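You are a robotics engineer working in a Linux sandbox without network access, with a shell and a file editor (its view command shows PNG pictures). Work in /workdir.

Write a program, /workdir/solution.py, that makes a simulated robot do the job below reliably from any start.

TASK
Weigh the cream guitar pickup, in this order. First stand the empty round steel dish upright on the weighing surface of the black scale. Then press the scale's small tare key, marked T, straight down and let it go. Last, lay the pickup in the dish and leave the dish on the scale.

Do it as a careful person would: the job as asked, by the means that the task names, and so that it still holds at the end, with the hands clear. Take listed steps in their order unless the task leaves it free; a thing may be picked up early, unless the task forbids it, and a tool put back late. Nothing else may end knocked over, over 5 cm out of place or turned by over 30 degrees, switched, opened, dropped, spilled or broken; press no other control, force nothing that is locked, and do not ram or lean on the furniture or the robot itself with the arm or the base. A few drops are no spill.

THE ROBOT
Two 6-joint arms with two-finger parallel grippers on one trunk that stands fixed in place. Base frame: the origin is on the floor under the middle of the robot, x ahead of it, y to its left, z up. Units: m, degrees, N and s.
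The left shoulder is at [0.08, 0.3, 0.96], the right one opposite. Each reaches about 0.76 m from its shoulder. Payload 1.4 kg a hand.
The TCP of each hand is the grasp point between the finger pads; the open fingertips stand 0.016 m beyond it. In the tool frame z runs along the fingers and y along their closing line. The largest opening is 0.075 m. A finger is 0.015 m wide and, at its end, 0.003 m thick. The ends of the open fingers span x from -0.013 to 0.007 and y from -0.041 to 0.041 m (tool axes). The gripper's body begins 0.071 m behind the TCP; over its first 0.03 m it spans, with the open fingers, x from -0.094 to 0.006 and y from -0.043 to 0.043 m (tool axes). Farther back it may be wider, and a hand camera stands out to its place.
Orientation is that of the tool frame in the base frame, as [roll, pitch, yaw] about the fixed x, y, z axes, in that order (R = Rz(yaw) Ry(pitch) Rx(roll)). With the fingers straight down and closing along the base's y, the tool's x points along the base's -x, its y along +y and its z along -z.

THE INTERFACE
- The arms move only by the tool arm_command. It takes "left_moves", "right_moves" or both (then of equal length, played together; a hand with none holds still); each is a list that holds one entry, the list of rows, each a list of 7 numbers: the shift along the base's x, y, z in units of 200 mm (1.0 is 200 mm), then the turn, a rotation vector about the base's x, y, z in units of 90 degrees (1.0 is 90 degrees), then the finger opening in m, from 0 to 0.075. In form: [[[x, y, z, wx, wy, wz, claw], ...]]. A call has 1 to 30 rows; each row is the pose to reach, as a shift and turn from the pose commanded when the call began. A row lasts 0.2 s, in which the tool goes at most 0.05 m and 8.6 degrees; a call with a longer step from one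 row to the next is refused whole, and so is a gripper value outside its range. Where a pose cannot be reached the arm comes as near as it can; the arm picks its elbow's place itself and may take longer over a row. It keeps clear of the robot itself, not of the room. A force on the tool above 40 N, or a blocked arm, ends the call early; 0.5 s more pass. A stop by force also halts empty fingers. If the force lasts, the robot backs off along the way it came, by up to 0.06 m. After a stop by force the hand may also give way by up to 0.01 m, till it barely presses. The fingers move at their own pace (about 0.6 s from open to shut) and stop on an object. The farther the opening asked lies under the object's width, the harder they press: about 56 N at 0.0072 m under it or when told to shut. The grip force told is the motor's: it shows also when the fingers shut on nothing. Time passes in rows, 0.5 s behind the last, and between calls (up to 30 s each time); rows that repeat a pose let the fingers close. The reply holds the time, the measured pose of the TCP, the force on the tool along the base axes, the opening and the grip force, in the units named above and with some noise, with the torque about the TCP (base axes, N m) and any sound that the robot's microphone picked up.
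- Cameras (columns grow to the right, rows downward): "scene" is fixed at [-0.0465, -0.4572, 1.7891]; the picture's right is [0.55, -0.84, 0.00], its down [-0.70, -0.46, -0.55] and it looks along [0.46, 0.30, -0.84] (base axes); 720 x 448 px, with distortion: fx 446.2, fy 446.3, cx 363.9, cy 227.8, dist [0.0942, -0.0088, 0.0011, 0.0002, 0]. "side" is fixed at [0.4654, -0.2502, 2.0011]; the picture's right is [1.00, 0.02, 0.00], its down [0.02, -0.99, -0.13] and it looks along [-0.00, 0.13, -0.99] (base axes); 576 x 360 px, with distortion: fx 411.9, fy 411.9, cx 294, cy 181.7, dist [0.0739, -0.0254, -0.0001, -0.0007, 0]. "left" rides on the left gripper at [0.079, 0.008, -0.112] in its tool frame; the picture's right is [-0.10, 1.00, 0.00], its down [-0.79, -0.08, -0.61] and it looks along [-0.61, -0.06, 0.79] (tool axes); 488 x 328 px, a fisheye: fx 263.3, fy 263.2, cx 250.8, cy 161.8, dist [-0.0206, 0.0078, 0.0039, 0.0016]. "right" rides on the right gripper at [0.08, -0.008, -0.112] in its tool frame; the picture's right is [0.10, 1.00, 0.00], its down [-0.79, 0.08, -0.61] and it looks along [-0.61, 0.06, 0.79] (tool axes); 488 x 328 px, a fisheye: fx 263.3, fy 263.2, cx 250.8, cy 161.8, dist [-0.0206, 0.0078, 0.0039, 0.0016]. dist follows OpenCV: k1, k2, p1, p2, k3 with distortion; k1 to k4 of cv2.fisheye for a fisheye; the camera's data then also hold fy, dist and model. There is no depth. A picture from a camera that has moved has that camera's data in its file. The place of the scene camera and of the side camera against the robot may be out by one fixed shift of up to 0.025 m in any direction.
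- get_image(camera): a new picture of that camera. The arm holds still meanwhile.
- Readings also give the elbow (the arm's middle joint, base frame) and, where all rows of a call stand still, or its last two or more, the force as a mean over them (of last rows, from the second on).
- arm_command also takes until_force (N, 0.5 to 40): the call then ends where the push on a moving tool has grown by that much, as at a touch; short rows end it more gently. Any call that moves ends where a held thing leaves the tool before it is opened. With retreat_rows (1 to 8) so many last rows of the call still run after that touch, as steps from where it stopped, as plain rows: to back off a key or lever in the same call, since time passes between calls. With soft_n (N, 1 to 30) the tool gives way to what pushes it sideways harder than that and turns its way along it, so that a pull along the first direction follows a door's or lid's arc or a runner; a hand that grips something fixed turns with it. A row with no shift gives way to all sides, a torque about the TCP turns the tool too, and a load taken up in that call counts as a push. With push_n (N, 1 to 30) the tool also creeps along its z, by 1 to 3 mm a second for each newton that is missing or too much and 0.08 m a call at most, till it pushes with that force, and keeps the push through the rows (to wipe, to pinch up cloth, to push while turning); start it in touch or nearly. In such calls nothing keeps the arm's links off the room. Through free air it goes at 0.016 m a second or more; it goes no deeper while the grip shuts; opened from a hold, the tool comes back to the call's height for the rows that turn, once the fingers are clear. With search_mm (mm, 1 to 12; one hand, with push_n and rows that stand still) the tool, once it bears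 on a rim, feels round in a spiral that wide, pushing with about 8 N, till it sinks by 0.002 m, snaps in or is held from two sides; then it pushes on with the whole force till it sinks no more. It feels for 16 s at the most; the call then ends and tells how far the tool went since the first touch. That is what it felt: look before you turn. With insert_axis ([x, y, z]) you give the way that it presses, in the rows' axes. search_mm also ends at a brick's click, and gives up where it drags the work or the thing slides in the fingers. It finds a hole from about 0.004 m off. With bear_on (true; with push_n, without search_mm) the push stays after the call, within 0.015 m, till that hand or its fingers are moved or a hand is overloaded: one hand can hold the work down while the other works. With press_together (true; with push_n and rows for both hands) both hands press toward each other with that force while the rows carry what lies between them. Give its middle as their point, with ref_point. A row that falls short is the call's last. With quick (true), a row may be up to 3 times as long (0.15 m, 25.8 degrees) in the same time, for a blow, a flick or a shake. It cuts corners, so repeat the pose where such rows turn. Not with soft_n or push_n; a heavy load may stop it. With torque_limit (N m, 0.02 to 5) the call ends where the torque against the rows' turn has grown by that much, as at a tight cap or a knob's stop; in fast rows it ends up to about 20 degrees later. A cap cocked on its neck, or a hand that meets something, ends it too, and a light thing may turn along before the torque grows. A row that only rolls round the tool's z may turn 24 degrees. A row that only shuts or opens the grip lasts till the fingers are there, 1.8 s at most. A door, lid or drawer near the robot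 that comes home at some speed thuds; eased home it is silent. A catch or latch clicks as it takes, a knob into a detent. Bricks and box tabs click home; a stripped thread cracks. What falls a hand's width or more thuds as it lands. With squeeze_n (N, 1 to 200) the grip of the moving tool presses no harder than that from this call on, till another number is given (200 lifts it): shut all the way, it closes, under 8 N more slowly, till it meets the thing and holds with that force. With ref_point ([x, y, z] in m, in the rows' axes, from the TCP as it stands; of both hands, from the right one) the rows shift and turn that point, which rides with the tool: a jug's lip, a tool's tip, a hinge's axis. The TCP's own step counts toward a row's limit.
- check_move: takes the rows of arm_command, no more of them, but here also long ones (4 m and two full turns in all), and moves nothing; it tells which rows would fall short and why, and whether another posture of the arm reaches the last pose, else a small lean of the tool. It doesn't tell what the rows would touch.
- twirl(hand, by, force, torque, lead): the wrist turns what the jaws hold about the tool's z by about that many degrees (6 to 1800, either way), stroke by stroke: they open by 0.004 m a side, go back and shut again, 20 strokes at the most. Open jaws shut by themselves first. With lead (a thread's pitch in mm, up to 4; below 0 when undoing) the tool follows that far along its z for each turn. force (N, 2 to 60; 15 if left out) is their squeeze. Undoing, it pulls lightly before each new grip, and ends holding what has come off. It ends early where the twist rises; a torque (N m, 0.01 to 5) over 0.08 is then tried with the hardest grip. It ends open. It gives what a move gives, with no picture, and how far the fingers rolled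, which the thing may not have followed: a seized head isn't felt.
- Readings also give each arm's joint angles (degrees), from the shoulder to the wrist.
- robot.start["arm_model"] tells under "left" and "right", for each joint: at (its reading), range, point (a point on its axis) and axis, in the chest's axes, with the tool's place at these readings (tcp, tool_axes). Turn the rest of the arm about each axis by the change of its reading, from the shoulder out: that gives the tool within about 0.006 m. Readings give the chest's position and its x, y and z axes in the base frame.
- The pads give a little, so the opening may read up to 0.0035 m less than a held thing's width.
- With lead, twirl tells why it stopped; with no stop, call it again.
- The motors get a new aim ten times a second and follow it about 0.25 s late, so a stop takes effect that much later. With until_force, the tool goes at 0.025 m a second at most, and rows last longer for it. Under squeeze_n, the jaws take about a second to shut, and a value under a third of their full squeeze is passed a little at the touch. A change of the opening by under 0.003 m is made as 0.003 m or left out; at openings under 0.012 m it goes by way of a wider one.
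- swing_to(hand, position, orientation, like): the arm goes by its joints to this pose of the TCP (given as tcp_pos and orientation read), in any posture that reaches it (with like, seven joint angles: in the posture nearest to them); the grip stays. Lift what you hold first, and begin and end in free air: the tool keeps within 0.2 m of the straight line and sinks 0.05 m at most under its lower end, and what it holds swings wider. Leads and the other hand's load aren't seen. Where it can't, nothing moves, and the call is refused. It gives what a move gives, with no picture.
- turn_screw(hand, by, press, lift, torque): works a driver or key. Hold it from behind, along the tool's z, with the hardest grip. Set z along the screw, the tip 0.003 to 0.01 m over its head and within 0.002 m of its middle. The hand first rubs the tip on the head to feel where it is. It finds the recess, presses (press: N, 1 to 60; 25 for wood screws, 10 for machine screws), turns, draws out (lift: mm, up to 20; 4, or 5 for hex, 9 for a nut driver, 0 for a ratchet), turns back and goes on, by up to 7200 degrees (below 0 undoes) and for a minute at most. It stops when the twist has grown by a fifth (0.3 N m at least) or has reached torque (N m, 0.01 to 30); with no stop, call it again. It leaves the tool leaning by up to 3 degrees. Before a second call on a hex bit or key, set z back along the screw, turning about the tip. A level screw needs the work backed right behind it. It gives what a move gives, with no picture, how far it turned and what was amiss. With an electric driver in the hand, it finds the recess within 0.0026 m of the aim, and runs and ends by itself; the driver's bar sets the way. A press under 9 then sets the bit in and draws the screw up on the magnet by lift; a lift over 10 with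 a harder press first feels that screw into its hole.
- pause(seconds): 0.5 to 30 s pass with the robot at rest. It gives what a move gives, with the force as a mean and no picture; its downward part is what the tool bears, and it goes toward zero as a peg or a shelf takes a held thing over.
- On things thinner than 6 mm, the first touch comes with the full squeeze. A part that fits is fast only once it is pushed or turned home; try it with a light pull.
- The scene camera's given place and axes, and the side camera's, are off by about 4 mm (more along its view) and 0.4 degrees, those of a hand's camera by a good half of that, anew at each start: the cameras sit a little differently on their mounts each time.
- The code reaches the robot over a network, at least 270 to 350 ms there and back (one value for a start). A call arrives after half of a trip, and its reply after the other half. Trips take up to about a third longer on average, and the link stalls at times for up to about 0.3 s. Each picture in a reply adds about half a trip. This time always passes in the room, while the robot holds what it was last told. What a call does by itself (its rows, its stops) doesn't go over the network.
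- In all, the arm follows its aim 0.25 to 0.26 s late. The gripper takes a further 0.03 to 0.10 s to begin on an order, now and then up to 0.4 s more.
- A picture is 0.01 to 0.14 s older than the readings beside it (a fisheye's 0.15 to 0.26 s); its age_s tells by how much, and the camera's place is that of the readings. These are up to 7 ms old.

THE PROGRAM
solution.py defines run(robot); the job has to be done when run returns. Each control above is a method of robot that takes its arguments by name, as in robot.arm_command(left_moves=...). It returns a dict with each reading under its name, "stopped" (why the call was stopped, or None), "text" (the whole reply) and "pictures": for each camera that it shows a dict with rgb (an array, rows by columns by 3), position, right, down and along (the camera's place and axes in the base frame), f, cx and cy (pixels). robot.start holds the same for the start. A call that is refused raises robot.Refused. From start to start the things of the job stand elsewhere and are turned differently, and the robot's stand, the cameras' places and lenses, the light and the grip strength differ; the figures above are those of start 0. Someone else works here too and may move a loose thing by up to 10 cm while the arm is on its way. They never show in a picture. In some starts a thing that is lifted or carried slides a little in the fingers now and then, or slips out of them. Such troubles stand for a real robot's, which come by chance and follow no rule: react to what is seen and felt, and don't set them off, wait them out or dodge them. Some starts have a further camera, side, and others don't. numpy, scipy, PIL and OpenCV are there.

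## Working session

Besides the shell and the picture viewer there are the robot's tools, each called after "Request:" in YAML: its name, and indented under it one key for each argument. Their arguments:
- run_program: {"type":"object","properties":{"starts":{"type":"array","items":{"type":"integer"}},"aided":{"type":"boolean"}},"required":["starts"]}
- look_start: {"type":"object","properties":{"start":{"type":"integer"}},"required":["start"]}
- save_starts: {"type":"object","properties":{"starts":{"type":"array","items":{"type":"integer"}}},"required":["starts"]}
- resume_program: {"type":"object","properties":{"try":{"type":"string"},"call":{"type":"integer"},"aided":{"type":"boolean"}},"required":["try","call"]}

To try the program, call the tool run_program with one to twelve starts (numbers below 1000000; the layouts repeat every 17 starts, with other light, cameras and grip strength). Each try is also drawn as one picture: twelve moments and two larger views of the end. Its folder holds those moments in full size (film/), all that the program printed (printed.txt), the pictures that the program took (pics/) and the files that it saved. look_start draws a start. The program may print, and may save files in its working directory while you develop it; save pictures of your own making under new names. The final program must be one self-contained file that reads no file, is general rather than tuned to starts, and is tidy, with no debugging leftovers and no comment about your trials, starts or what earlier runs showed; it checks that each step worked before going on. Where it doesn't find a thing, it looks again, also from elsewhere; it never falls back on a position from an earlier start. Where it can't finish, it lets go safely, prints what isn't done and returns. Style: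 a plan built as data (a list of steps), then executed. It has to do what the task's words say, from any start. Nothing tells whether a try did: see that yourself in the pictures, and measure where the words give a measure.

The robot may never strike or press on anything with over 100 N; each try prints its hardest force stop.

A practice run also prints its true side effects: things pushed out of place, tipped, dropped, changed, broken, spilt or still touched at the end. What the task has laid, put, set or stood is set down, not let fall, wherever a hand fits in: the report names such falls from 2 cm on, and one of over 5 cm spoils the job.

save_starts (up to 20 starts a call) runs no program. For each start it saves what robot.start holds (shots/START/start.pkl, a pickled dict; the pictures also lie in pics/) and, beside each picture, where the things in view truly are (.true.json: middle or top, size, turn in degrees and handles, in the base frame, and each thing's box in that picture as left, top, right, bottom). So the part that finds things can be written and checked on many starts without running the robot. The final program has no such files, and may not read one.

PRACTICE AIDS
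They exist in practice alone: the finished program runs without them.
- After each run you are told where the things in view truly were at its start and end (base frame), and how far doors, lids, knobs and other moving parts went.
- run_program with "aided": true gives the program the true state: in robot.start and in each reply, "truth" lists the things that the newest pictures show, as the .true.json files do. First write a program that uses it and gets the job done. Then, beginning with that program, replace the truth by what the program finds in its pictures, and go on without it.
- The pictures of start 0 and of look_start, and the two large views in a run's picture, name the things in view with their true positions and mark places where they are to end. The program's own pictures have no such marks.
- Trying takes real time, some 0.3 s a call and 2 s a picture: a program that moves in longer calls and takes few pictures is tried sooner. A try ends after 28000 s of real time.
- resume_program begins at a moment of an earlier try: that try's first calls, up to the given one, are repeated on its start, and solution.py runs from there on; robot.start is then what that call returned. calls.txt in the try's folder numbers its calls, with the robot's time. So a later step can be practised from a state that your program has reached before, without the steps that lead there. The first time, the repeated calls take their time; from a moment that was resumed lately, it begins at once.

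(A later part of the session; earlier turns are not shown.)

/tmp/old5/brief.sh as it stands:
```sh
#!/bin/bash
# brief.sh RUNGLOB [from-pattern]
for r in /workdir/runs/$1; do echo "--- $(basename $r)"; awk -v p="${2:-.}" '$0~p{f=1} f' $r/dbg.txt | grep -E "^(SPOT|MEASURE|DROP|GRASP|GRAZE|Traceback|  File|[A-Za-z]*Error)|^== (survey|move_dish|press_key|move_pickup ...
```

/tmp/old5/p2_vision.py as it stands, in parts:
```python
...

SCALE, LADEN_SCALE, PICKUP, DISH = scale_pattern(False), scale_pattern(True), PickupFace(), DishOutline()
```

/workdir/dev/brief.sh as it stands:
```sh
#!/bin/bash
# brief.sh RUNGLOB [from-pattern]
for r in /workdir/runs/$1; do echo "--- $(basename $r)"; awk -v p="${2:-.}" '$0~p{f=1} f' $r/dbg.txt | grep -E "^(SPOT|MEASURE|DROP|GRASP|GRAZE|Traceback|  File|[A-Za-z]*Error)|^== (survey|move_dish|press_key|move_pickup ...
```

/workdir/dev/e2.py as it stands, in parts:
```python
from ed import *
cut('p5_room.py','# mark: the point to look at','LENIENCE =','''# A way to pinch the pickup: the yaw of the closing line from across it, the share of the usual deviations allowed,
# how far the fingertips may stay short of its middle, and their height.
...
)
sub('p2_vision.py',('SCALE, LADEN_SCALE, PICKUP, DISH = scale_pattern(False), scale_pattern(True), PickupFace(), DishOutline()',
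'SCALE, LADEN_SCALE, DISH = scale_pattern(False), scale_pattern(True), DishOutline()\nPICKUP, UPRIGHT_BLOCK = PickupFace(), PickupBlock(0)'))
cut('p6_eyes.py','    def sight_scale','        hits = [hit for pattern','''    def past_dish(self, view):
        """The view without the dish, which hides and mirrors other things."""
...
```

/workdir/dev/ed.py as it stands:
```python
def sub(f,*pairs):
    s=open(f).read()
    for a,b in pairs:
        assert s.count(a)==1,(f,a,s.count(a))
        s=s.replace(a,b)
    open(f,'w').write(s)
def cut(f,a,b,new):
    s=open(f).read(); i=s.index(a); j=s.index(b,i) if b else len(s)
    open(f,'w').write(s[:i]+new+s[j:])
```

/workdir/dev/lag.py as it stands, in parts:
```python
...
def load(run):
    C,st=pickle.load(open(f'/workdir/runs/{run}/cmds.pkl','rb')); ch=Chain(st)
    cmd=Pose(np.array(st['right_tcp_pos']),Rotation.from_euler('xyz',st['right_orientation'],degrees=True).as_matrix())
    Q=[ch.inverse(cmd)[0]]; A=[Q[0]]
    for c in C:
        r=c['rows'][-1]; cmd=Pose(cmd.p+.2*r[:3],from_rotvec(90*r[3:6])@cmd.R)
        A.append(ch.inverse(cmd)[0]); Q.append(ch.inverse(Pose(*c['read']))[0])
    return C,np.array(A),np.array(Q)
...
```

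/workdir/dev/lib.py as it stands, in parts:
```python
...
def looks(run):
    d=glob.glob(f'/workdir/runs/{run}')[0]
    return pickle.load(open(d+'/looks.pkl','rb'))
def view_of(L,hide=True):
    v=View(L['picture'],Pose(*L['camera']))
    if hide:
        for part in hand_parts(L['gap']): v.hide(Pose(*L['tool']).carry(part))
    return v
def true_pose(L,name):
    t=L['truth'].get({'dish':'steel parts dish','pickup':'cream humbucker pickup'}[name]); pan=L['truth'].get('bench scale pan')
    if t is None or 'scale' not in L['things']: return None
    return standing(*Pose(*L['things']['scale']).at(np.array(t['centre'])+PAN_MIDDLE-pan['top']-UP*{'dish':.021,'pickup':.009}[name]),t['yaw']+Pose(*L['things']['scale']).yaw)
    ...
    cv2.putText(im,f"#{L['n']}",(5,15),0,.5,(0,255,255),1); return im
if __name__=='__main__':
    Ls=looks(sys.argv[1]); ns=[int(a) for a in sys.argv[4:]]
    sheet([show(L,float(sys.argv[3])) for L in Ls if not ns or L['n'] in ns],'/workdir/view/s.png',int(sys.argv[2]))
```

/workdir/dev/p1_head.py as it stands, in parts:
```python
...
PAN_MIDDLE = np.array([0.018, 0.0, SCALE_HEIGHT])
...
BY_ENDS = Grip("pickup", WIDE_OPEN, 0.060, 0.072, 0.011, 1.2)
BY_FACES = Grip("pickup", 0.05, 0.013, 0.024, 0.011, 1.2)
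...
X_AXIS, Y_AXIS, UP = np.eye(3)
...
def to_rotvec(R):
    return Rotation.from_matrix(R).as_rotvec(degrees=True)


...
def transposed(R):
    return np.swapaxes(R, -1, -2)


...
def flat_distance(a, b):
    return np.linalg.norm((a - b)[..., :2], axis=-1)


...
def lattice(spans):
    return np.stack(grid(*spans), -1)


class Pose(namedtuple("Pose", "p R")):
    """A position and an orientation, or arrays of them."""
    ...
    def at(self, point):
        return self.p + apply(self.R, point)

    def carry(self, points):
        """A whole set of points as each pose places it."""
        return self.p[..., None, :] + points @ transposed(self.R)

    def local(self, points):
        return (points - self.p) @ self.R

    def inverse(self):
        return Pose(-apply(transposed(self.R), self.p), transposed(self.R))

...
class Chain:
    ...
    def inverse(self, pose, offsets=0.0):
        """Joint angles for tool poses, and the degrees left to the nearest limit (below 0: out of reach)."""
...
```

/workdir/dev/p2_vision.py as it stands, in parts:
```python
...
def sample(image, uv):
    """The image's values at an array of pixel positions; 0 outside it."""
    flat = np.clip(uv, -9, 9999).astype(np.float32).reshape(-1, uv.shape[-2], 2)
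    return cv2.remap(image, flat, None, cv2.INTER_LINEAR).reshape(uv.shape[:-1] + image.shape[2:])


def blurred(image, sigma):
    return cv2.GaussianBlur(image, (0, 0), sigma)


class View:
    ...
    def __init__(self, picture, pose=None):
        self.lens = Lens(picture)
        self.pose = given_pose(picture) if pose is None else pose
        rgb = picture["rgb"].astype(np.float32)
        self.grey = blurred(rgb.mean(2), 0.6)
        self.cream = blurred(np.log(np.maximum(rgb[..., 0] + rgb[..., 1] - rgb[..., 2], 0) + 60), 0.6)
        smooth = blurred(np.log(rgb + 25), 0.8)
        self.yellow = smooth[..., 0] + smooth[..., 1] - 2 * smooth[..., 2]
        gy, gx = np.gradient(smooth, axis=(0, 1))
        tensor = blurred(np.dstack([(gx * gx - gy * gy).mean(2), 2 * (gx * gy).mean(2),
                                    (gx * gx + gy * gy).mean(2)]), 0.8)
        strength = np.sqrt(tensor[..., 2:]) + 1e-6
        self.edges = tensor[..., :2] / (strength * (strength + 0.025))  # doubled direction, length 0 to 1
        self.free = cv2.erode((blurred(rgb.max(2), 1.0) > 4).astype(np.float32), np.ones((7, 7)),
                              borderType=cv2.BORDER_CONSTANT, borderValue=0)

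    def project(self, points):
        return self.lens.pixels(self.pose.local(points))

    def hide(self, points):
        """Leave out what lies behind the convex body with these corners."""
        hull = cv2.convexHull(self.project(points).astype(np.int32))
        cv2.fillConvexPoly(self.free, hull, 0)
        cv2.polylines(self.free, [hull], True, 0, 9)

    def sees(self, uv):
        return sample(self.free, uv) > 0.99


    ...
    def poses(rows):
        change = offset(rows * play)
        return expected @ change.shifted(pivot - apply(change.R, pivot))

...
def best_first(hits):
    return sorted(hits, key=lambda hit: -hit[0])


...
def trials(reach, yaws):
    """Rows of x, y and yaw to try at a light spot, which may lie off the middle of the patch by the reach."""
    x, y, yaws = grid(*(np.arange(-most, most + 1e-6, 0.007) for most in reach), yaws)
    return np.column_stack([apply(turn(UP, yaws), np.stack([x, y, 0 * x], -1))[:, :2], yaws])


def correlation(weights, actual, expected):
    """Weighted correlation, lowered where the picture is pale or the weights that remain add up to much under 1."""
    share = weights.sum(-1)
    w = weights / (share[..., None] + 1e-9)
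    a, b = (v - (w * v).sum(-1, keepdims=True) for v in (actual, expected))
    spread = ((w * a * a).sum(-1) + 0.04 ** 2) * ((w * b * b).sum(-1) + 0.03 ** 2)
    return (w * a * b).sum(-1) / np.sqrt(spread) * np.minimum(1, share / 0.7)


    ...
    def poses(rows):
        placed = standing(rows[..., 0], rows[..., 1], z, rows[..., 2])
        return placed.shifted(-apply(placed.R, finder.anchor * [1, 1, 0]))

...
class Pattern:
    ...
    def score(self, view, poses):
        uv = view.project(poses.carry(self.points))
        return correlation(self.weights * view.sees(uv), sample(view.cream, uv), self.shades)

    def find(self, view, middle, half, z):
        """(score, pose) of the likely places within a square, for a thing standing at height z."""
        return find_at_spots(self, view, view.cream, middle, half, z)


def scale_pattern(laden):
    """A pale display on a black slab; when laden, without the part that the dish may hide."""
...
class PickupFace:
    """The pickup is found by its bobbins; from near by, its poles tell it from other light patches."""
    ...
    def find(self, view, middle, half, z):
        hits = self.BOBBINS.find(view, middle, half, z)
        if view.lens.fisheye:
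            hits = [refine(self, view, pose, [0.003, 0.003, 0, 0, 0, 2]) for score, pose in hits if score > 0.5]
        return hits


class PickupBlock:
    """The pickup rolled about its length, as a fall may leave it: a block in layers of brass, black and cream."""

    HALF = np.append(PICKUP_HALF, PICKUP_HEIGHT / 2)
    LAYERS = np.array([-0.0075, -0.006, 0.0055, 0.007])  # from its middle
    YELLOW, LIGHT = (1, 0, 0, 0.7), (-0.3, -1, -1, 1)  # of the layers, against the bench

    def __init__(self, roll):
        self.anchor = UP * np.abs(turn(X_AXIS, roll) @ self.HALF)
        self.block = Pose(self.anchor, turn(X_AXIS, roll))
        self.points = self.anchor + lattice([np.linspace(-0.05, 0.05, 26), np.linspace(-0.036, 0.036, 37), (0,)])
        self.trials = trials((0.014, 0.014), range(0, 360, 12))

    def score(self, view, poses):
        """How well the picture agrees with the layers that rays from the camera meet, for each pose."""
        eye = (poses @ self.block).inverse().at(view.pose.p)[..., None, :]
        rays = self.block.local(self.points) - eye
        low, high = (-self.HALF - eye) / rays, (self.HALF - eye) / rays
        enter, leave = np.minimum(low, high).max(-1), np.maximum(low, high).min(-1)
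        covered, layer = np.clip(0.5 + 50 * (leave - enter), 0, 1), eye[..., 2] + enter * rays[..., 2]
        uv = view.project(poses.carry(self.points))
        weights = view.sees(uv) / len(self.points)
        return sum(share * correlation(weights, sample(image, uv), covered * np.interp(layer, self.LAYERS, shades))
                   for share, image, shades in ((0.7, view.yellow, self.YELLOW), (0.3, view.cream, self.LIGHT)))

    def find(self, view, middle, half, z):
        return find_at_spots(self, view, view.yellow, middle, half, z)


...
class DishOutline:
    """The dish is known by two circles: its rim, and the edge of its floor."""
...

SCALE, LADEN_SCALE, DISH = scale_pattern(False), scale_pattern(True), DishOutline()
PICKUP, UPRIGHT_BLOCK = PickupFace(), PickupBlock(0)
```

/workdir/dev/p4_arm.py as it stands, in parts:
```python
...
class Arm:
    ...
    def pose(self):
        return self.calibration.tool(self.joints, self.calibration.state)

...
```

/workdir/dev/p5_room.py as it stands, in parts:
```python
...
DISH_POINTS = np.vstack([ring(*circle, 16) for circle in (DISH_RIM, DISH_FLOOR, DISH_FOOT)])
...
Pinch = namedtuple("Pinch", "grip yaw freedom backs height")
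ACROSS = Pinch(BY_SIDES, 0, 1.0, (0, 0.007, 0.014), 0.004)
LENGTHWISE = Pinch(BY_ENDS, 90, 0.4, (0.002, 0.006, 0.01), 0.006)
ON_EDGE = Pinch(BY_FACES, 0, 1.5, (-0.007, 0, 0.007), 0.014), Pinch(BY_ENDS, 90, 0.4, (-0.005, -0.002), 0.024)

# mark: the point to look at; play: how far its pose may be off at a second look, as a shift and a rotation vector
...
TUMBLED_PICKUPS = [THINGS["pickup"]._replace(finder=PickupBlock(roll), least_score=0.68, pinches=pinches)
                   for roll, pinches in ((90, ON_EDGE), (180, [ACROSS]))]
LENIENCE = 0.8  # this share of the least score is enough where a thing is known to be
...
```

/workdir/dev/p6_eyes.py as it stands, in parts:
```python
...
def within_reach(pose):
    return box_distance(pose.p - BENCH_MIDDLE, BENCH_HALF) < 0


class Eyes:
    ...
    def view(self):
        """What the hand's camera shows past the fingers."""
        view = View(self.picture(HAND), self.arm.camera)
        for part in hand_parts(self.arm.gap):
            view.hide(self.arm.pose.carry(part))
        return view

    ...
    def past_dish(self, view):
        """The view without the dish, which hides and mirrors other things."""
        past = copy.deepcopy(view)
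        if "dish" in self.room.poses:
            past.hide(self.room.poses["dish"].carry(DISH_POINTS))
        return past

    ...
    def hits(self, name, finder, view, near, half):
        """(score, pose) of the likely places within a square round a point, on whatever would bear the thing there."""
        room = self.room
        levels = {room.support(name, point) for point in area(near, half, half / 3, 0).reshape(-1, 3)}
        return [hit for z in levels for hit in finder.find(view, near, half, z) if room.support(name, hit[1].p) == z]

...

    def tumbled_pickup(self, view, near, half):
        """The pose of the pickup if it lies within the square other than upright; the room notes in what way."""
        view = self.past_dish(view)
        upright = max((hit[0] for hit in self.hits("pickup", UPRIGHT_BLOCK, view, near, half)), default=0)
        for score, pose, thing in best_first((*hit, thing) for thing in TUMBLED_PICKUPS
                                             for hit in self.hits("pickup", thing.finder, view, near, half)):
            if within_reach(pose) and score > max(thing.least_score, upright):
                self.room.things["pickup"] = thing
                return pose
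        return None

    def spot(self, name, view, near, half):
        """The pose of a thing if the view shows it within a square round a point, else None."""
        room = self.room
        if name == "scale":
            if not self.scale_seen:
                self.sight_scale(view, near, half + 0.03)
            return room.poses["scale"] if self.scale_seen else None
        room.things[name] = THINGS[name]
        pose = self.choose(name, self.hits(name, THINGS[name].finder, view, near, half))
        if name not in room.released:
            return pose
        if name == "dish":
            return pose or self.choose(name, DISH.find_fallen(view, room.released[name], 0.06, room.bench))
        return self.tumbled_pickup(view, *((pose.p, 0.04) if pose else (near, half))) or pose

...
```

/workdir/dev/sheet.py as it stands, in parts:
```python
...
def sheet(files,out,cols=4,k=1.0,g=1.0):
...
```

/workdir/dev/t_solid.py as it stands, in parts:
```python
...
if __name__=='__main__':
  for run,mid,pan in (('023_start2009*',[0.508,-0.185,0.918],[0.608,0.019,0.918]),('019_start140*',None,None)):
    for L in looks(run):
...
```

```bash
cd /workdir/dev; for s in 151 152 153 154 155 156; do ./brief.sh "024_start$s" "== move_pickup" | uniq -c | head -24; done
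```

```text
      1 --- 024_start151
      1 SPOT pickup [ 687.2 -157.1  902.5] 12.0 score 0.87  ERR [ 1.3 -1.7  0. ] true tilt 0
      1 GRASP cost 1.5 opening=0.058
      1 MEASURE #85 pickup score 0.81 [ 689.6 -153.   902.5] tilt 0.0 ERR [3.7 2.4 0. ] true tilt 0
      1 DROP at [ 516.7 -427.7  971.7] roll 78 of 160
      1 == move_pickup TROUBLE dropped on purpose
      1 SPOT pickup [ 692.2 -153.   902.5] 12.2 score 0.81  ERR [3.2 0.4 0. ] true tilt 0
      1 GRASP cost 1.6 opening=0.058
      1 MEASURE #115 pickup score 0.78 [ 692.5 -151.7  902.5] tilt 0.0 ERR [3.5 1.7 0. ] true tilt 0
      1 MEASURE #125 dish score 0.55 [601.2  12.1 920.6] tilt 1.5 ERR [ 0.7 -0.4  0.1] true tilt 0
      1 SPOT dish [601.2   8.9 920.6] 0.0 score 0.47  ERR [ 0.6 -2.8  0. ] true tilt 0
      1 SPOT pickup [600.1  10.6 934.6] 29.2 score 0.89  ERR [0.5 1.9 0. ] true tilt 0
      1 --- 024_start152
      1 SPOT pickup [ 692.  -275.1  901.9] 90.1 score 0.85  ERR [-2.3 -2.6  0. ] true tilt 0
      1 GRASP cost 2.7 opening=0.075
      1 MEASURE #56 pickup score 0.86 [ 693.3 -273.   901.9] tilt 0.0 ERR [-0.9 -0.4  0. ] true tilt 0
      1 GRAZE score 0.57 shift in camera axes [-2.2  1.2 -0.9]
      1 == move_pickup TROUBLE the move ended early: stopped in row 8 (right hand): the held thing left the tool; the commanded pose is no
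      1 SPOT pickup [ 651.5 -266.3  901.9] 117.9 score 0.86  ERR [-2.6 -3.   0. ] true tilt 0
      1 GRASP cost 2.7 opening=0.075
      1 MEASURE #72 pickup score 0.68 [ 655.4 -265.4  901.9] tilt 0.0 ERR [ 1.6 -1.5 -0.1] true tilt 0
      1 GRAZE score 0.52 shift in camera axes [ 1.6  0.3 -1.3]
      1 DROP at [ 576.8 -240.3  959.1] roll 95 of 64
      1 == move_pickup TROUBLE dropped on purpose
      1 SPOT pickup [ 577.  -237.8  901.6] -153.4 score 0.80 SIDE ERR [-2.5 -2.8 -9. ] true tilt 91
      1 GRASP cost 1.8 opening=0.05
      1 MEASURE #94 pickup score 0.75 [ 580.1 -236.   901.6] tilt 0.0 ERR [ 0.7 -1.  -9.1] true tilt 91
      1 == move_pickup TROUBLE the move ended early: stopped in row 8 (right hand): the held thing left the tool; the commanded pose is no
      9 SPOT pickup None
      1 == move_pickup TROUBLE the pickup is nowhere to be seen
      9 SPOT pickup None
      1 == move_pickup TROUBLE the pickup is nowhere to be seen
      2 SPOT pickup None
      1 SPOT pickup [ 554.3 -230.5  898. ] 38.2 score 0.81 BACK ERR [-0.4 -4.9  0. ] true tilt 180
      1 GRASP cost 2.6 opening=0.058
      1 MEASURE #155 pickup score 0.75 [ 553.2 -230.2  898. ] tilt 0.0 ERR [-1.2 -4.4 -0.2] true tilt 180
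      1 --- 024_start153
      1 SPOT pickup [ 655.5 -174.2  904.9] 62.6 score 0.84  ERR [-0.2 -0.7  0. ] true tilt 0
      1 GRASP cost 2.7 opening=0.075
      1 MEASURE #58 pickup score 0.77 [ 658.5 -174.2  904.9] tilt 0.0 ERR [ 2.8 -0.6  0. ] true tilt 0
      1 GRAZE score 0.62 shift in camera axes [-2.2  1.  -1.4]
      1 DROP at [ 524.5 -350.1  942.7] roll 96 of 76
      1 == move_pickup TROUBLE dropped on purpose
      1 SPOT pickup [ 531.9 -344.8  904.9] 153.1 score 0.92  ERR [-2.4 -0.3  0. ] true tilt 0
      1 GRASP cost 2.0 opening=0.058
      1 MEASURE #84 pickup score 0.85 [ 529.9 -343.7  904.9] tilt 0.0 ERR [-4.4  0.8  0. ] true tilt 0
      1 MEASURE #92 dish score 0.50 [622.9  27.  923.5] tilt 1.3 ERR [ 2.1 -1.6  0.6] true tilt 0
      1 SPOT dish [621.2  26.3 922.8] 0.0 score 0.41  ERR [ 1. -3.  0.] true tilt 0
      1 SPOT pickup [633.2  33.2 936.8] 29.8 score 0.78  ERR [2.9 1.5 0.1] true tilt 0
      1 --- 024_start154
      1 SPOT pickup [ 680.  -206.3  902.8] 98.3 score 0.74  ERR [-2.7 -3.1  0. ] true tilt 0
      1 GRASP cost 1.6 opening=0.075
      1 MEASURE #59 pickup score 0.78 [ 680.6 -205.7  902.8] tilt 0.0 ERR [-2.1 -2.6  0. ] true tilt 0
      1 GRAZE score 0.45 shift in camera axes [ 0.4  0.9 -1.2]
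      1 DROP at [ 522.2 -316.8  952.3] roll 77 of 107
      1 == move_pickup TROUBLE dropped on purpose
      9 SPOT pickup None
      1 == move_pickup TROUBLE the pickup is nowhere to be seen
      9 SPOT pickup None
      1 == move_pickup TROUBLE the pickup is nowhere to be seen
      9 SPOT pickup None
      1 == move_pickup TROUBLE the pickup is nowhere to be seen
      9 SPOT pickup None
      1 == move_pickup TROUBLE the pickup is nowhere to be seen
      9 SPOT pickup None
      1 == move_pickup TROUBLE the pickup is nowhere to be seen
      9 SPOT pickup None
      1 == move_pickup TROUBLE the pickup is nowhere to be seen
      9 SPOT pickup None
      1 == move_pickup TROUBLE the pickup is nowhere to be seen
      1 --- 024_start155
      1 SPOT pickup [ 578.9 -294.4  901.1] 122.8 score 0.88  ERR [ 1.  -1.4  0. ] true tilt 0
      1 GRASP cost 1.6 opening=0.075
      1 MEASURE #56 pickup score 0.80 [ 579.7 -292.3  901.1] tilt 0.0 ERR [ 2.2  0.9 -0.7] true tilt 0
      1 GRAZE score 0.62 shift in camera axes [ 2.6  0.3 -1.1]
      1 DROP at [ 566.1 -303.7  966.9] roll 90 of 30
      1 == move_pickup TROUBLE dropped on purpose
      9 SPOT pickup None
      1 == move_pickup TROUBLE the pickup is nowhere to be seen
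      9 SPOT pickup None
      1 == move_pickup TROUBLE the pickup is nowhere to be seen
      2 SPOT pickup None
      1 SPOT pickup [ 569.6 -261.6  903.1] 40.5 score 0.68 BACK ERR [-0.4 -0.6  0. ] true tilt 180
      7 SPOT pickup None
      1 == move_pickup TROUBLE the pickup is nowhere to be seen
      9 SPOT pickup None
      1 == move_pickup TROUBLE the pickup is nowhere to be seen
      2 SPOT pickup None
      1 SPOT pickup [ 569.8 -261.   903.9] 40.3 score 0.68 BACK ERR [-0.4 -0.1  0. ] true tilt 180
      1 GRASP cost 1.3 opening=0.058
      1 MEASURE #174 pickup score 0.68 [ 568.5 -264.1  903.9] tilt 0.0 ERR [-1.3 -3.4  0.2] true tilt 180
      1 MEASURE #182 dish score 0.57 [ 591.6 -141.   918.4] tilt 1.4 ERR [ 2.6 -0.1 -3.3] true tilt 0
      1 SPOT dish [ 587.2 -144.1  921.7] 0.0 score 0.53  ERR [-1.3 -3.2  0. ] true tilt 0
      2 SPOT pickup None
      1 --- 024_start156
      1 SPOT pickup [ 542.1 -194.3  904.1] 104.1 score 0.89  ERR [-0.3 -2.   0. ] true tilt 0
      1 GRASP cost 2.1 opening=0.075
      1 MEASURE #58 pickup score 0.66 [ 540.6 -194.4  904.1] tilt 0.0 ERR [-2.  -2.1  0.5] true tilt 0
      1 GRAZE score 0.61 shift in camera axes [ 0.4 -0.6  3.5]
      1 DROP at [ 506.5 -412.1  961.4] roll 84 of 92
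      1 == move_pickup TROUBLE dropped on purpose
      5 SPOT pickup None
      1 SPOT pickup [ 476.1 -375.6  903.6] 15.6 score 0.71 BACK ERR [4.  1.4 0. ] true tilt 180
      4 SPOT pickup None
      1 == move_pickup TROUBLE the pickup is nowhere to be seen
      5 SPOT pickup None
      1 SPOT pickup [ 475.2 -375.5  903.2] 16.0 score 0.71 BACK ERR [3. 1. 0.] true tilt 180
      4 SPOT pickup None
      1 == move_pickup TROUBLE the pickup is nowhere to be seen
      5 SPOT pickup None
      1 SPOT pickup [ 473.6 -375.8  903. ] 16.4 score 0.72 BACK ERR [1.7 0.6 0. ] true tilt 180
      4 SPOT pickup None
      1 == move_pickup TROUBLE the pickup is nowhere to be seen
      9 SPOT pickup None
      1 == move_pickup TROUBLE the pickup is nowhere to be seen
      5 SPOT pickup None
      1 SPOT pickup [ 474.2 -375.8  902.8] 16.6 score 0.69 BACK ERR [2.1 0.5 0. ] true tilt 180
      4 SPOT pickup None
```

```bash
cd /workdir/dev; cat > t_set.py <<'E'
from lib import *
def cases(pattern, most=8):
    """looks with a tumbled pickup in view: (run, look, true foot pose, tilt)"""
    out=[]
    for d in sorted(glob.glob('/workdir/runs/'+pattern)):
        Ls=pickle.load(open(d+'/looks.pkl','rb')); kept=[]
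        for L in Ls:
            t=L['truth'].get('cream humbucker pickup')
            if not t or t.get('tilt',0)<60 or 'scale' not in L['things'] or 'bench scale pan' not in L['truth']: continue
            sc=Pose(*L['things']['scale']); mid=sc.at(np.array(t['centre'])-L['truth']['bench scale pan']['top']+PAN_MIDDLE)
            if mid[2]>sc.p[2]+0.022 or L['gap']<0.045: continue
            v=view_of(L)
            if not v.sees(v.project(mid+lattice([(-.03,.03),(-.03,.03),(0,)]))).all() or np.linalg.norm(v.pose.p-mid)>0.32: continue
            key=np.r_[v.pose.p,mid*3,to_rotvec(v.pose.R)/1000]
            if any(np.linalg.norm(key-k)<0.02 for k in kept) or len(kept)>=most: continue
            kept.append(key); out.append((d[-8:],L,mid,t['tilt']))
    return out
if __name__=='__main__':
    ims=[]
    for name,L,mid,tilt in cases(sys.argv[1],int(sys.argv[2])):
        v=view_of(L); u=v.project(mid[None])[0]
        a=cv2.getRectSubPix(L['picture']['rgb'][...,::-1].copy(),(130,130),tuple(u.astype(float)))
        b=cv2.cvtColor(cv2.getRectSubPix(np.clip(100+200*v.yellow,0,255).astype(np.uint8),(130,130),tuple(u.astype(float))),cv2.COLOR_GRAY2BGR)
        im=cv2.resize(np.hstack([a,b]),None,fx=1.3,fy=1.3,interpolation=cv2.INTER_CUBIC)
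        cv2.putText(im,f"{name[-3:]} #{L['n']} {tilt}",(5,15),0,.5,(0,255,255),1); ims.append(im)
    print(len(ims)); sheet(ims,'/workdir/view/s.png',4)
E
python3 t_set.py '024_*' 6
```

```text
17
```

View /workdir/view/s.png

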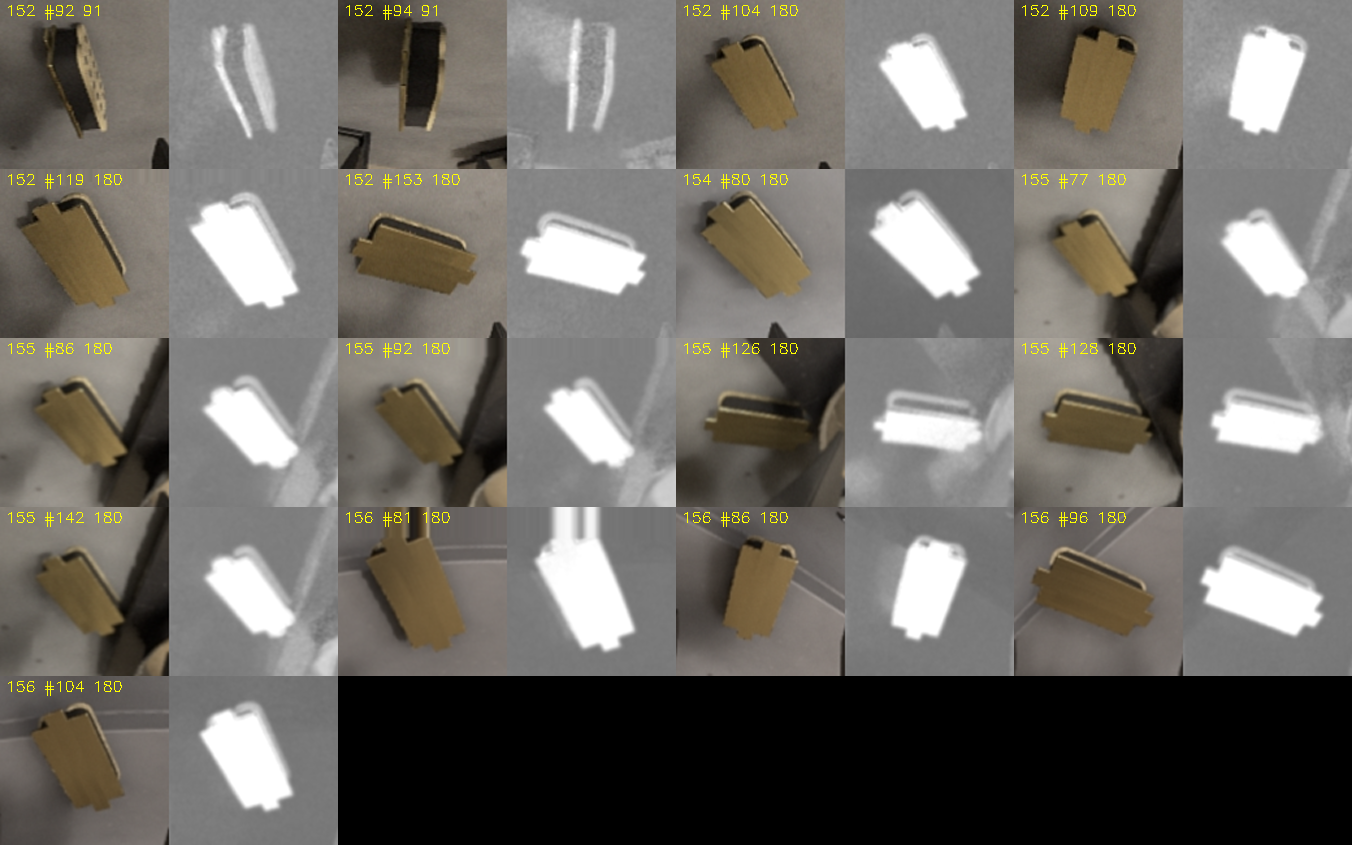

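```bash
cd /workdir/dev; cat > t_sh.py <<'E'
from t_set import *
import pickle
def more():
    out=[]
    for L in looks('023_start2009*'):
        if L['n'] in (74,89,102,123): out.append(('2009',L,Pose(*L['things']['scale']).at(np.array([0.508,-0.185,0.918])-[0.608,0.019,0.918]+PAN_MIDDLE),90))
    return out
def uprights(pattern):
    out=[]
    for d in sorted(glob.glob('/workdir/runs/'+pattern)):
        Ls=pickle.load(open(d+'/looks.pkl','rb'))
        first=[L for L in Ls if 'pickup' in L['things']][0]
        out.append((d[-8:],[l for l in Ls if l['n']<first['n']][-1],Pose(*first['things']['pickup']).at(UP*.009),0))
    return out
def layers(b,view,poses):
    eye = (poses @ b.block).inverse().at(view.pose.p)[..., None, :]
    rays = b.block.local(b.points) - eye
    low, high = (-b.HALF - eye) / rays, (b.HALF - eye) / rays
    enter, leave = np.minimum(low, high).max(-1), np.maximum(low, high).min(-1)
    return leave-enter, eye[..., 2] + enter * rays[..., 2]
if __name__=='__main__':
  C=cases('024_*',4)+cases('019_start140',5)+more()+uprights('023_*')
  for name,L,mid,tilt in C:
    v=view_of(L); b=PickupBlock(int(round(tilt/90)*90)); z=Pose(*L['things']['scale']).p[2]
    s,p=best_first(b.find(v,mid,0.03,z))[0]
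    c,l=layers(b,v,p); uv=v.project(p.carry(b.points))
    g=np.log(v.grey+25); out=[]
    for im in (v.yellow,g):
        x=sample(im,uv[None])[0]; bg=np.median(x[c<-0.03])
        out.append(np.array([np.median(x[(c>0.005)&m])-bg if ((c>0.005)&m).sum()>3 else np.nan for m in (l<-0.0075,np.abs(l)<0.004,l>0.0075)]))
    print(name,L['n'],tilt,f'{s:.2f}',*out)
E
python3 t_sh.py
```

```text
start152 92 91 0.78 [0.4  0.03 0.3 ] [-0.64 -0.86  0.12]
start152 94 91 0.77 [0.44 0.04 0.36] [-0.31 -1.09  0.02]
start152 104 180 0.63 [0.73 0.45 0.33] [-0.14 -0.47 -0.33]
start152 109 180 0.56 [0.75 0.22  nan] [-0.01 -0.07   nan]
start154 80 180 0.62 [0.74 0.42  nan] [-0.19 -0.36   nan]
start155 77 180 0.56 [0.72 0.37  nan] [-0.1  -0.24   nan]
start155 86 180 0.59 [0.68 0.27  nan] [-0.19 -0.4    nan]
start155 92 180 0.65 [0.66 0.21  nan] [-0.28 -0.43   nan]
start155 126 180 0.68 [0.58 0.06  nan] [-0.43 -0.53   nan]
start156 81 180 0.56 [0.71 0.55  nan] [-0.14 -0.2    nan]
start156 86 180 0.60 [0.74 0.29  nan] [-0.   -0.61   nan]
start156 96 180 0.62 [0.75 0.44  nan] [-0.25 -0.38   nan]
start156 104 180 0.61 [0.74 0.47  nan] [-0.12 -0.18   nan]
start140 74 91 0.74 [0.43 0.07 0.35] [-0.2  -0.69  0.07]
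start140 81 91 0.72 [0.32 0.09 0.46] [ 0.33 -0.45 -0.07]
start140 83 91 0.69 [ nan 0.07 0.39] [  nan -0.62 -0.15]
start140 89 91 0.74 [0.46 0.06 0.35] [-0.21 -0.62  0.28]
start140 95 91 0.61 [ nan 0.01 0.36] [  nan -0.54 -0.02]
2009 74 90 0.85 [0.47 0.06  nan] [-0.32 -0.69   nan]
2009 89 90 0.83 [0.47 0.06  nan] [-0.32 -0.61   nan]
2009 102 90 0.80 [0.38 0.05 0.28] [-0.14 -0.5   0.33]
2009 123 90 0.81 [0.38 0.05 0.33] [-0.27 -0.71  0.12]
tart2006 11 0 0.80 [ nan 0.07 0.36] [  nan -0.58  0.39]
tart2007 11 0 0.78 [ nan 0.06 0.44] [  nan -0.92  0.16]
tart2008 11 0 0.83 [ nan 0.13 0.42] [  nan -1.02  0.28]
tart2009 11 0 0.84 [0.3  0.08 0.4 ] [-0.38 -0.92  0.22]
tart2010 11 0 0.82 [ nan 0.25 0.4 ] [  nan -0.84  0.16]
tart2011 11 0 0.53 [0.41 0.24 0.2 ] [-0.2  -0.74  0.23]
tart2012 11 0 0.83 [ 0.28 -0.01  0.37] [ 0.14 -0.55  0.45]
tart2013 11 0 0.78 [ nan 0.22 0.32] [  nan -0.41  0.41]
tart2014 11 0 0.81 [0.41 0.2  0.36] [-0.62 -0.91  0.41]
tart2015 11 0 0.78 [ nan 0.24 0.31] [  nan -1.02  0.28]
tart2016 11 0 0.77 [ nan 0.36 0.26] [  nan -0.65  0.33]
tart2017 26 0 0.55 [ nan 0.22 0.15] [  nan -0.76  0.28]
```

```bash
cd /workdir/dev; cat > t_sh2.py <<'E'
from t_sh import *
import multiprocessing as mp
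def corr(weights, actual, expected):
    share = weights.sum(-1)
    w = (weights / (share[..., None] + 1e-9))[...,None]
    a, b = (v - (w * v).sum(-2, keepdims=True) for v in (actual, expected))
    spread = ((w * a * a).sum((-2,-1)) + 0.04 ** 2) * ((w * b * b).sum((-2,-1)) + 0.03 ** 2)
    return (w * a * b).sum((-2,-1)) / np.sqrt(spread) * np.minimum(1, share / 0.7)
K=float(sys.argv[1]); SH=np.array([[.55,-.2*K],[.05,-.75*K],[.05,-.75*K],[.35,.25*K]])
class B2(PickupBlock):
    def score(s,view,poses):
        c,l=layers(s,view,poses); uv=view.project(poses.carry(s.points))
        exp=np.clip(.5+50*c,0,1)[...,None]*np.stack([np.interp(l,s.LAYERS,x) for x in SH.T],-1)
        return corr(view.sees(uv)/len(s.points),sample(view.two,uv),exp)
BS=[B2(r) for r in (0,90,180)]
def one(c):
    name,L,mid,tilt=c
    v=view_of(L); z=Pose(*L['things']['scale']).p[2]; v.two=np.dstack([v.yellow,K*np.log(v.grey+25)])
    if 'dish' in L['things']: v.hide(Pose(*L['things']['dish']).carry(DISH_POINTS))
    H=[best_first(b.find(v,mid,0.13,z)) for b in BS]; k=int(round(tilt/90))
    near=[max([h for h in hs if flat_distance(h[1].p,mid)<.03],default=(0,None),key=lambda h:h[0]) for hs in H]
    other=max([h[0] for hs in H[1:] for h in hs if flat_distance(h[1].p,mid)>.03 and within_reach(h[1])],default=0)
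    e=near[k][1].local(mid)[:2]*1e3 if near[k][1] else None
    return f"{name} {L['n']:3d} {tilt:3d} "+' '.join(f"{'*' if i==k else ' '}{n[0]:.2f}" for i,n in enumerate(near))+f" other {other:.2f} margin {near[k][0]-max(n[0] for i,n in enumerate(near) if i!=k):+.2f} err {e}"
if __name__=='__main__':
    C=cases('024_*',4)+cases('019_start140',5)+more()+uprights('023_*')
    with mp.Pool(2) as p: print('\n'.join(p.map(one,C)))
E
export OMP_NUM_THREADS=1 OPENBLAS_NUM_THREADS=1; timeout 250 python3 t_sh2.py 0.35;  timeout 250 python3 t_sh2.py 0.6
```

```text
start152  92  91  0.00 *0.80  0.43 other 0.50 margin +0.37 err [-3.89 -1.39]
start152  94  91  0.00 *0.77  0.38 other 0.43 margin +0.39 err [21.52 -1.06]
start152 104 180  0.84  0.62 *0.92 other 0.37 margin +0.08 err [0.65 1.8 ]
start152 109 180  0.87  0.51 *0.89 other 0.50 margin +0.02 err [-2.45 -2.47]
start154  80 180  0.85  0.61 *0.92 other 0.50 margin +0.07 err [-4.78  2.39]
start155  77 180  0.76  0.60 *0.82 other 0.38 margin +0.06 err [1.28 1.56]
start155  86 180  0.74  0.65 *0.81 other 0.49 margin +0.07 err [0.26 0.31]
start155  92 180  0.73  0.68 *0.84 other 0.46 margin +0.11 err [-1.91  0.92]
start155 126 180  0.67  0.70 *0.81 other 0.49 margin +0.11 err [-0.95 -0.11]
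start156  81 180  0.87  0.51 *0.93 other 0.50 margin +0.06 err [0.9  2.75]
start156  86 180  0.86  0.47 *0.90 other 0.51 margin +0.04 err [-0.79 -2.41]
start156  96 180  0.79  0.68 *0.91 other 0.46 margin +0.12 err [-3.38 -1.2 ]
start156 104 180  0.84  0.62 *0.92 other 0.60 margin +0.08 err [-1.33 -1.25]
start140  74  91  0.44 *0.82  0.57 other 0.57 margin +0.25 err [0.46 1.98]
start140  81  91  0.62 *0.82  0.75 other 0.00 margin +0.07 err [0.57 2.19]
start140  83  91  0.44 *0.75  0.56 other 0.53 margin +0.20 err [1.39 2.12]
start140  89  91  0.00 *0.73  0.51 other 0.49 margin +0.23 err [2.25 0.41]
start140  95  91  0.43 *0.81  0.57 other 0.54 margin +0.24 err [1.81 2.06]
2009  74  90  0.49 *0.88  0.65 other 0.60 margin +0.24 err [ 1.32 -0.88]
2009  89  90  0.49 *0.86  0.63 other 0.50 margin +0.23 err [-0.08 -2.05]
2009 102  90  0.47 *0.84  0.62 other 0.00 margin +0.22 err [-0.11 -1.81]
2009 123  90  0.46 *0.84  0.61 other 0.57 margin +0.23 err [ 1.34 -1.75]
tart2006  11   0 *0.78  0.51  0.68 other 0.00 margin +0.09 err [1.63 0.61]
tart2007  11   0 *0.83  0.56  0.76 other 0.63 margin +0.07 err [-0.36 -0.48]
tart2008  11   0 *0.83  0.55  0.76 other 0.56 margin +0.07 err [-0.18 -0.3 ]
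tart2009  11   0 *0.83  0.59  0.77 other 0.70 margin +0.07 err [-1.72 -0.75]
tart2010  11   0 *0.81  0.45  0.78 other 0.47 margin +0.03 err [ 1.69 -1.4 ]
tart2011  11   0 *0.55  0.39  0.53 other 0.00 margin +0.02 err [-2.01 -0.26]
tart2012  11   0 *0.81  0.49  0.71 other 0.59 margin +0.10 err [ 1.   -0.28]
tart2013  11   0 *0.76  0.39  0.65 other 0.40 margin +0.11 err [-1.49 -2.01]
tart2014  11   0 *0.78  0.45  0.65 other 0.00 margin +0.14 err [-0.11  0.31]
tart2015  11   0 *0.75  0.41  0.66 other 0.51 margin +0.09 err [1.14 1.8 ]
tart2016  11   0 *0.74  0.43  0.67 other 0.48 margin +0.08 err [ 0.38 -1.07]
tart2017  26   0 *0.54  0.40  0.52 other 0.00 margin +0.03 err [-2.65 -5.93]
start152  92  91  0.00 *0.80  0.00 other 0.53 margin +0.80 err [-3.91 -1.36]
start152  94  91  0.00 *0.78  0.00 other 0.49 margin +0.78 err [11.71 -1.64]
start152 104 180  0.75  0.56 *0.88 other 0.37 margin +0.13 err [0.64 2.23]
start152 109 180  0.80  0.41 *0.81 other 0.60 margin +0.02 err [-2.47 -2.6 ]
start154  80 180  0.74  0.56 *0.90 other 0.47 margin +0.15 err [ 4.75 -1.83]
start155  77 180  0.61  0.46 *0.71 other 0.43 margin +0.10 err [-1.96 -2.11]
start155  86 180  0.58  0.52 *0.71 other 0.50 margin +0.13 err [1.27 1.  ]
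start155  92 180  0.56  0.56 *0.74 other 0.44 margin +0.18 err [-1.66  1.26]
start155 126 180  0.51  0.57 *0.73 other 0.42 margin +0.16 err [-1.    0.16]
start156  81 180  0.77  0.48 *0.90 other 0.47 margin +0.13 err [-1.01 -2.85]
start156  86 180  0.78  0.42 *0.84 other 0.43 margin +0.06 err [-0.87 -2.51]
start156  96 180  0.61  0.63 *0.87 other 0.47 margin +0.24 err [-3.53 -1.44]
start156 104 180  0.72  0.56 *0.89 other 0.55 margin +0.17 err [1.01 1.86]
start140  74  91  0.00 *0.80  0.50 other 0.50 margin +0.30 err [0.2  1.65]
start140  81  91  0.42 *0.78  0.64 other 0.41 margin +0.14 err [0.2  1.57]
start140  83  91  0.00 *0.74  0.49 other 0.50 margin +0.25 err [1.39 1.96]
start140  89  91  0.00 *0.74  0.45 other 0.56 margin +0.29 err [3.83 0.01]
start140  95  91  0.00 *0.78  0.45 other 0.49 margin +0.33 err [1.33 1.82]
2009  74  90  0.00 *0.87  0.60 other 0.55 margin +0.27 err [ 2.02 -1.11]
2009  89  90  0.00 *0.84  0.55 other 0.56 margin +0.29 err [ 2.59 -2.45]
2009 102  90  0.00 *0.82  0.52 other 0.00 margin +0.30 err [-0.52 -2.38]
2009 123  90  0.00 *0.83  0.53 other 0.54 margin +0.30 err [ 1.56 -2.04]
tart2006  11   0 *0.78  0.43  0.60 other 0.00 margin +0.18 err [-1.12 -0.47]
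tart2007  11   0 *0.84  0.43  0.70 other 0.60 margin +0.14 err [0.47 0.34]
tart2008  11   0 *0.84  0.38  0.69 other 0.50 margin +0.15 err [-0.25 -0.22]
tart2009  11   0 *0.83  0.44  0.68 other 0.65 margin +0.15 err [-1.52 -0.82]
tart2010  11   0 *0.77  0.00  0.67 other 0.54 margin +0.10 err [ 2.11 -1.09]
tart2011  11   0 *0.67  0.00  0.46 other 0.55 margin +0.22 err [0.09 0.14]
tart2012  11   0 *0.82  0.45  0.64 other 0.49 margin +0.17 err [-0.59 -0.28]
tart2013  11   0 *0.74  0.00  0.52 other 0.42 margin +0.22 err [0.78 2.11]
tart2014  11   0 *0.77  0.00  0.53 other 0.00 margin +0.24 err [-0.36  0.23]
tart2015  11   0 *0.73  0.00  0.54 other 0.59 margin +0.19 err [0.78 1.26]
tart2016  11   0 *0.75  0.35  0.52 other 0.39 margin +0.22 err [ 0.7  -0.31]
tart2017  26   0 *0.60  0.00  0.46 other 0.53 margin +0.14 err [-0.88  2.23]
```

```bash
cd /workdir/dev; cat > e3.py <<'E'
from ed import *
sub('p2_vision.py',
('''        self.cream = blurred(np.log(np.maximum(rgb[..., 0] + rgb[..., 1] - rgb[..., 2], 0) + 60), 0.6)
''','''        self.cream = blurred(np.log(np.maximum(rgb[..., 0] + rgb[..., 1] - rgb[..., 2], 0) + 60), 0.6)
'''),
('''        self.yellow = smooth[..., 0] + smooth[..., 1] - 2 * smooth[..., 2]
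''','''        self.tint = np.dstack([smooth @ np.float32([1, 1, -2]), smooth.mean(2) / 2])  # yellowness and lightness
'''),
('''    """Weighted correlation, lowered where the picture is pale or the weights that remain add up to much under 1."""
    share = weights.sum(-1)
    w = weights / (share[..., None] + 1e-9)
    a, b = (v - (w * v).sum(-1, keepdims=True) for v in (actual, expected))
    spread = ((w * a * a).sum(-1) + 0.04 ** 2) * ((w * b * b).sum(-1) + 0.03 ** 2)
    return (w * a * b).sum(-1) / np.sqrt(spread) * np.minimum(1, share / 0.7)
''','''    """Weighted correlation over (channels, points), lowered where the picture is pale or much weight is missing."""
    share = weights.sum(-1)
    w = (weights / (share[..., None] + 1e-9))[..., None, :]
    a, b = (v - (w * v).sum(-1, keepdims=True) for v in (actual, expected))
    aa, ab, bb = ((w * product).sum((-2, -1)) for product in (a * a, a * b, b * b))
    return ab / np.sqrt((aa + 0.04 ** 2) * (bb + 0.03 ** 2)) * np.minimum(1, share / 0.7)
'''),
('sample(view.cream, uv), self.shades)','sample(view.cream, uv)[..., None, :], self.shades)'),
('''    YELLOW, LIGHT = (1, 0, 0, 0.7), (-0.3, -1, -1, 1)  # of the layers, against the bench
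''','''    TINTS = (0.55, 0.05, 0.05, 0.35), (-0.1, -0.37, -0.37, 0.12)  # of the layers, against the bench
'''),
('trials((0.014, 0.014), range(0, 360, 12))','trials((0.021, 0.014), range(0, 360, 12))'),
('''        uv = view.project(poses.carry(self.points))
        weights = view.sees(uv) / len(self.points)
        return sum(share * correlation(weights, sample(image, uv), covered * np.interp(layer, self.LAYERS, shades))
                   for share, image, shades in ((0.7, view.yellow, self.YELLOW), (0.3, view.cream, self.LIGHT)))
''','''        expected = np.stack([covered * np.interp(layer, self.LAYERS, tints) for tints in self.TINTS], -2)
        uv = view.project(poses.carry(self.points))
        return correlation(view.sees(uv) / len(self.points), transposed(sample(view.tint, uv)), expected)
'''),
('view, view.yellow, middle','view, view.tint[..., 0].copy(), middle'),
('SCALE, LADEN_SCALE, DISH = scale_pattern(False), scale_pattern(True), DishOutline()\nPICKUP, UPRIGHT_BLOCK = PickupFace(), PickupBlock(0)','SCALE, LADEN_SCALE, PICKUP, DISH = scale_pattern(False), scale_pattern(True), PickupFace(), DishOutline()'))
sub('p5_room.py',
('''ON_EDGE = Pinch(BY_FACES, 0, 1.5, (-0.007, 0, 0.007), 0.014), Pinch(BY_ENDS, 90, 0.4, (-0.005, -0.002), 0.024)
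''','''PINCHES_ON_SIDE = (Pinch(BY_FACES, 0, 1.5, (-0.007, 0, 0.007), 0.014),
                   LENGTHWISE._replace(backs=(-0.005, -0.002), height=0.024))  # above the tabs
PINCHES_ON_BACK = ACROSS, LENGTHWISE._replace(backs=(0.018,))  # beside the tabs
'''),
('((90, ON_EDGE), (180, [ACROSS]))','((90, PINCHES_ON_SIDE), (180, PINCHES_ON_BACK))'))
cut('p6_eyes.py','    def tumbled_pickup','    def spot','''    def tumbled_pickup(self, view, near, half, upright):
        """The pickup's pose if it lies on its side or back, though it may seem upright; the room notes which."""
        near, half, rival = (upright.p, 0.04, PICKUP.score(view, upright)) if upright else (near, half, 0)
        for score, pose, thing in best_first((*hit, thing) for thing in TUMBLED_PICKUPS for hit in
                                             self.hits("pickup", thing.finder, self.past_dish(view), near, half)):
            if within_reach(pose) and score > max(thing.least_score, rival):
                self.room.things["pickup"] = thing
                return pose
        return None

''')
sub('p6_eyes.py',('self.tumbled_pickup(view, *((pose.p, 0.04) if pose else (near, half))) or pose','self.tumbled_pickup(view, near, half, pose) or pose'))
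E
python3 e3.py
cat > t_sh3.py <<'E'
from t_sh import *
import multiprocessing as mp
BS=[PICKUP]+[t.finder for t in TUMBLED_PICKUPS]
def one(c):
    name,L,mid,tilt=c
    v=view_of(L); z=Pose(*L['things']['scale']).p[2]; t0=time.time()
    if 'dish' in L['things']: v.hide(Pose(*L['things']['dish']).carry(DISH_POINTS))
    H=[best_first(b.find(v,mid,0.13,z)) for b in BS]; k=int(round(tilt/90))
    near=[max([h for h in hs if flat_distance(h[1].p,mid)<.03],default=(0,None),key=lambda h:h[0]) for hs in H]
    other=max([h[0] for hs in H[1:] for h in hs if flat_distance(h[1].p,mid)>.03 and within_reach(h[1])],default=0)
    e=near[k][1].local(mid)[:2]*1e3 if near[k][1] else None
    return f"{name} {L['n']:3d} {tilt:3d} "+' '.join(f"{'*' if i==k else ' '}{n[0]:.2f}" for i,n in enumerate(near))+f" other {other:.2f} margin {near[k][0]-max(n[0] for i,n in enumerate(near) if i!=k):+.2f} err {e} {time.time()-t0:.0f}s"
if __name__=='__main__':
    C=cases(sys.argv[1],5) if len(sys.argv)>1 else cases('024_*',3)+cases('019_start140',5)+more()+uprights('023_*')
    with mp.Pool(2) as p: print('\n'.join(p.map(one,C)))
E
export OMP_NUM_THREADS=1 OPENBLAS_NUM_THREADS=1; timeout 400 python3 t_sh3.py
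```

```text
start152  92  91  0.00 *0.80  0.42 other 0.48 margin +0.38 err [-3.99 -1.34] 5s
start152  94  91  0.00 *0.78  0.00 other 0.47 margin +0.78 err [20.21 -1.08] 8s
start152 104 180  0.44  0.59 *0.90 other 0.37 margin +0.31 err [-0.74 -1.96] 4s
start154  80 180  0.45  0.58 *0.91 other 0.52 margin +0.32 err [ 4.72 -2.25] 3s
start155  77 180  0.39  0.52 *0.76 other 0.40 margin +0.24 err [-1.56 -1.85] 5s
start155  86 180  0.00  0.58 *0.75 other 0.47 margin +0.17 err [0.98 0.78] 7s
start155  92 180  0.22  0.61 *0.79 other 0.43 margin +0.18 err [-1.68  1.24] 7s
start156  81 180  0.38  0.49 *0.91 other 0.48 margin +0.42 err [0.93 2.8 ] 4s
start156  86 180  0.43  0.44 *0.87 other 0.46 margin +0.43 err [-0.83 -2.47] 8s
start156  96 180  0.00  0.65 *0.88 other 0.45 margin +0.23 err [3.32 1.31] 7s
start140  74  91  0.00 *0.81  0.53 other 0.52 margin +0.28 err [0.48 1.84] 6s
start140  81  91  0.30 *0.80  0.69 other 0.39 margin +0.11 err [0.29 1.89] 6s
start140  83  91  0.00 *0.75  0.51 other 0.50 margin +0.23 err [1.33 2.11] 9s
start140  89  91  0.00 *0.74  0.47 other 0.50 margin +0.27 err [2.9  0.19] 6s
start140  95  91  0.00 *0.79  0.49 other 0.50 margin +0.30 err [1.8  1.98] 9s
2009  74  90  0.00 *0.87  0.62 other 0.56 margin +0.25 err [ 1.67 -1.02] 8s
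2009  89  90  0.00 *0.84  0.59 other 0.50 margin +0.26 err [ 2.5  -2.37] 6s
2009 102  90  0.00 *0.83  0.56 other 0.00 margin +0.27 err [-0.12 -2.04] 4s
2009 123  90  0.00 *0.83  0.56 other 0.52 margin +0.27 err [ 1.56 -1.92] 8s
tart2006  11   0 *0.79  0.45  0.63 other 0.00 margin +0.16 err [0.02 0.02] 5s
tart2007  11   0 *0.78  0.48  0.73 other 0.56 margin +0.05 err [ 0.   -0.22] 6s
tart2008  11   0 *0.90  0.44  0.72 other 0.52 margin +0.18 err [-0.01 -0.04] 8s
tart2009  11   0 *0.89  0.48  0.72 other 0.67 margin +0.17 err [-0. -0.] 10s
tart2010  11   0 *0.87  0.39  0.72 other 0.47 margin +0.16 err [-0.02 -0.03] 9s
tart2011  11   0 *0.80  0.00  0.47 other 0.49 margin +0.33 err [-0. -0.] 6s
tart2012  11   0 *0.73  0.45  0.66 other 0.54 margin +0.07 err [-0.05  0.06] 8s
tart2013  11   0 *0.91  0.00  0.57 other 0.40 margin +0.34 err [-0.04 -0.04] 5s
tart2014  11   0 *0.87  0.00  0.57 other 0.00 margin +0.30 err [ 0. -0.] 4s
tart2015  11   0 *0.89  0.00  0.58 other 0.57 margin +0.31 err [0.04 0.03] 8s
tart2016  11   0 *0.94  0.38  0.59 other 0.47 margin +0.36 err [ 0.05 -0.  ] 8s
tart2017  26   0 *0.86  0.00  0.47 other 0.47 margin +0.39 err [-0.05  0.02] 4s
```

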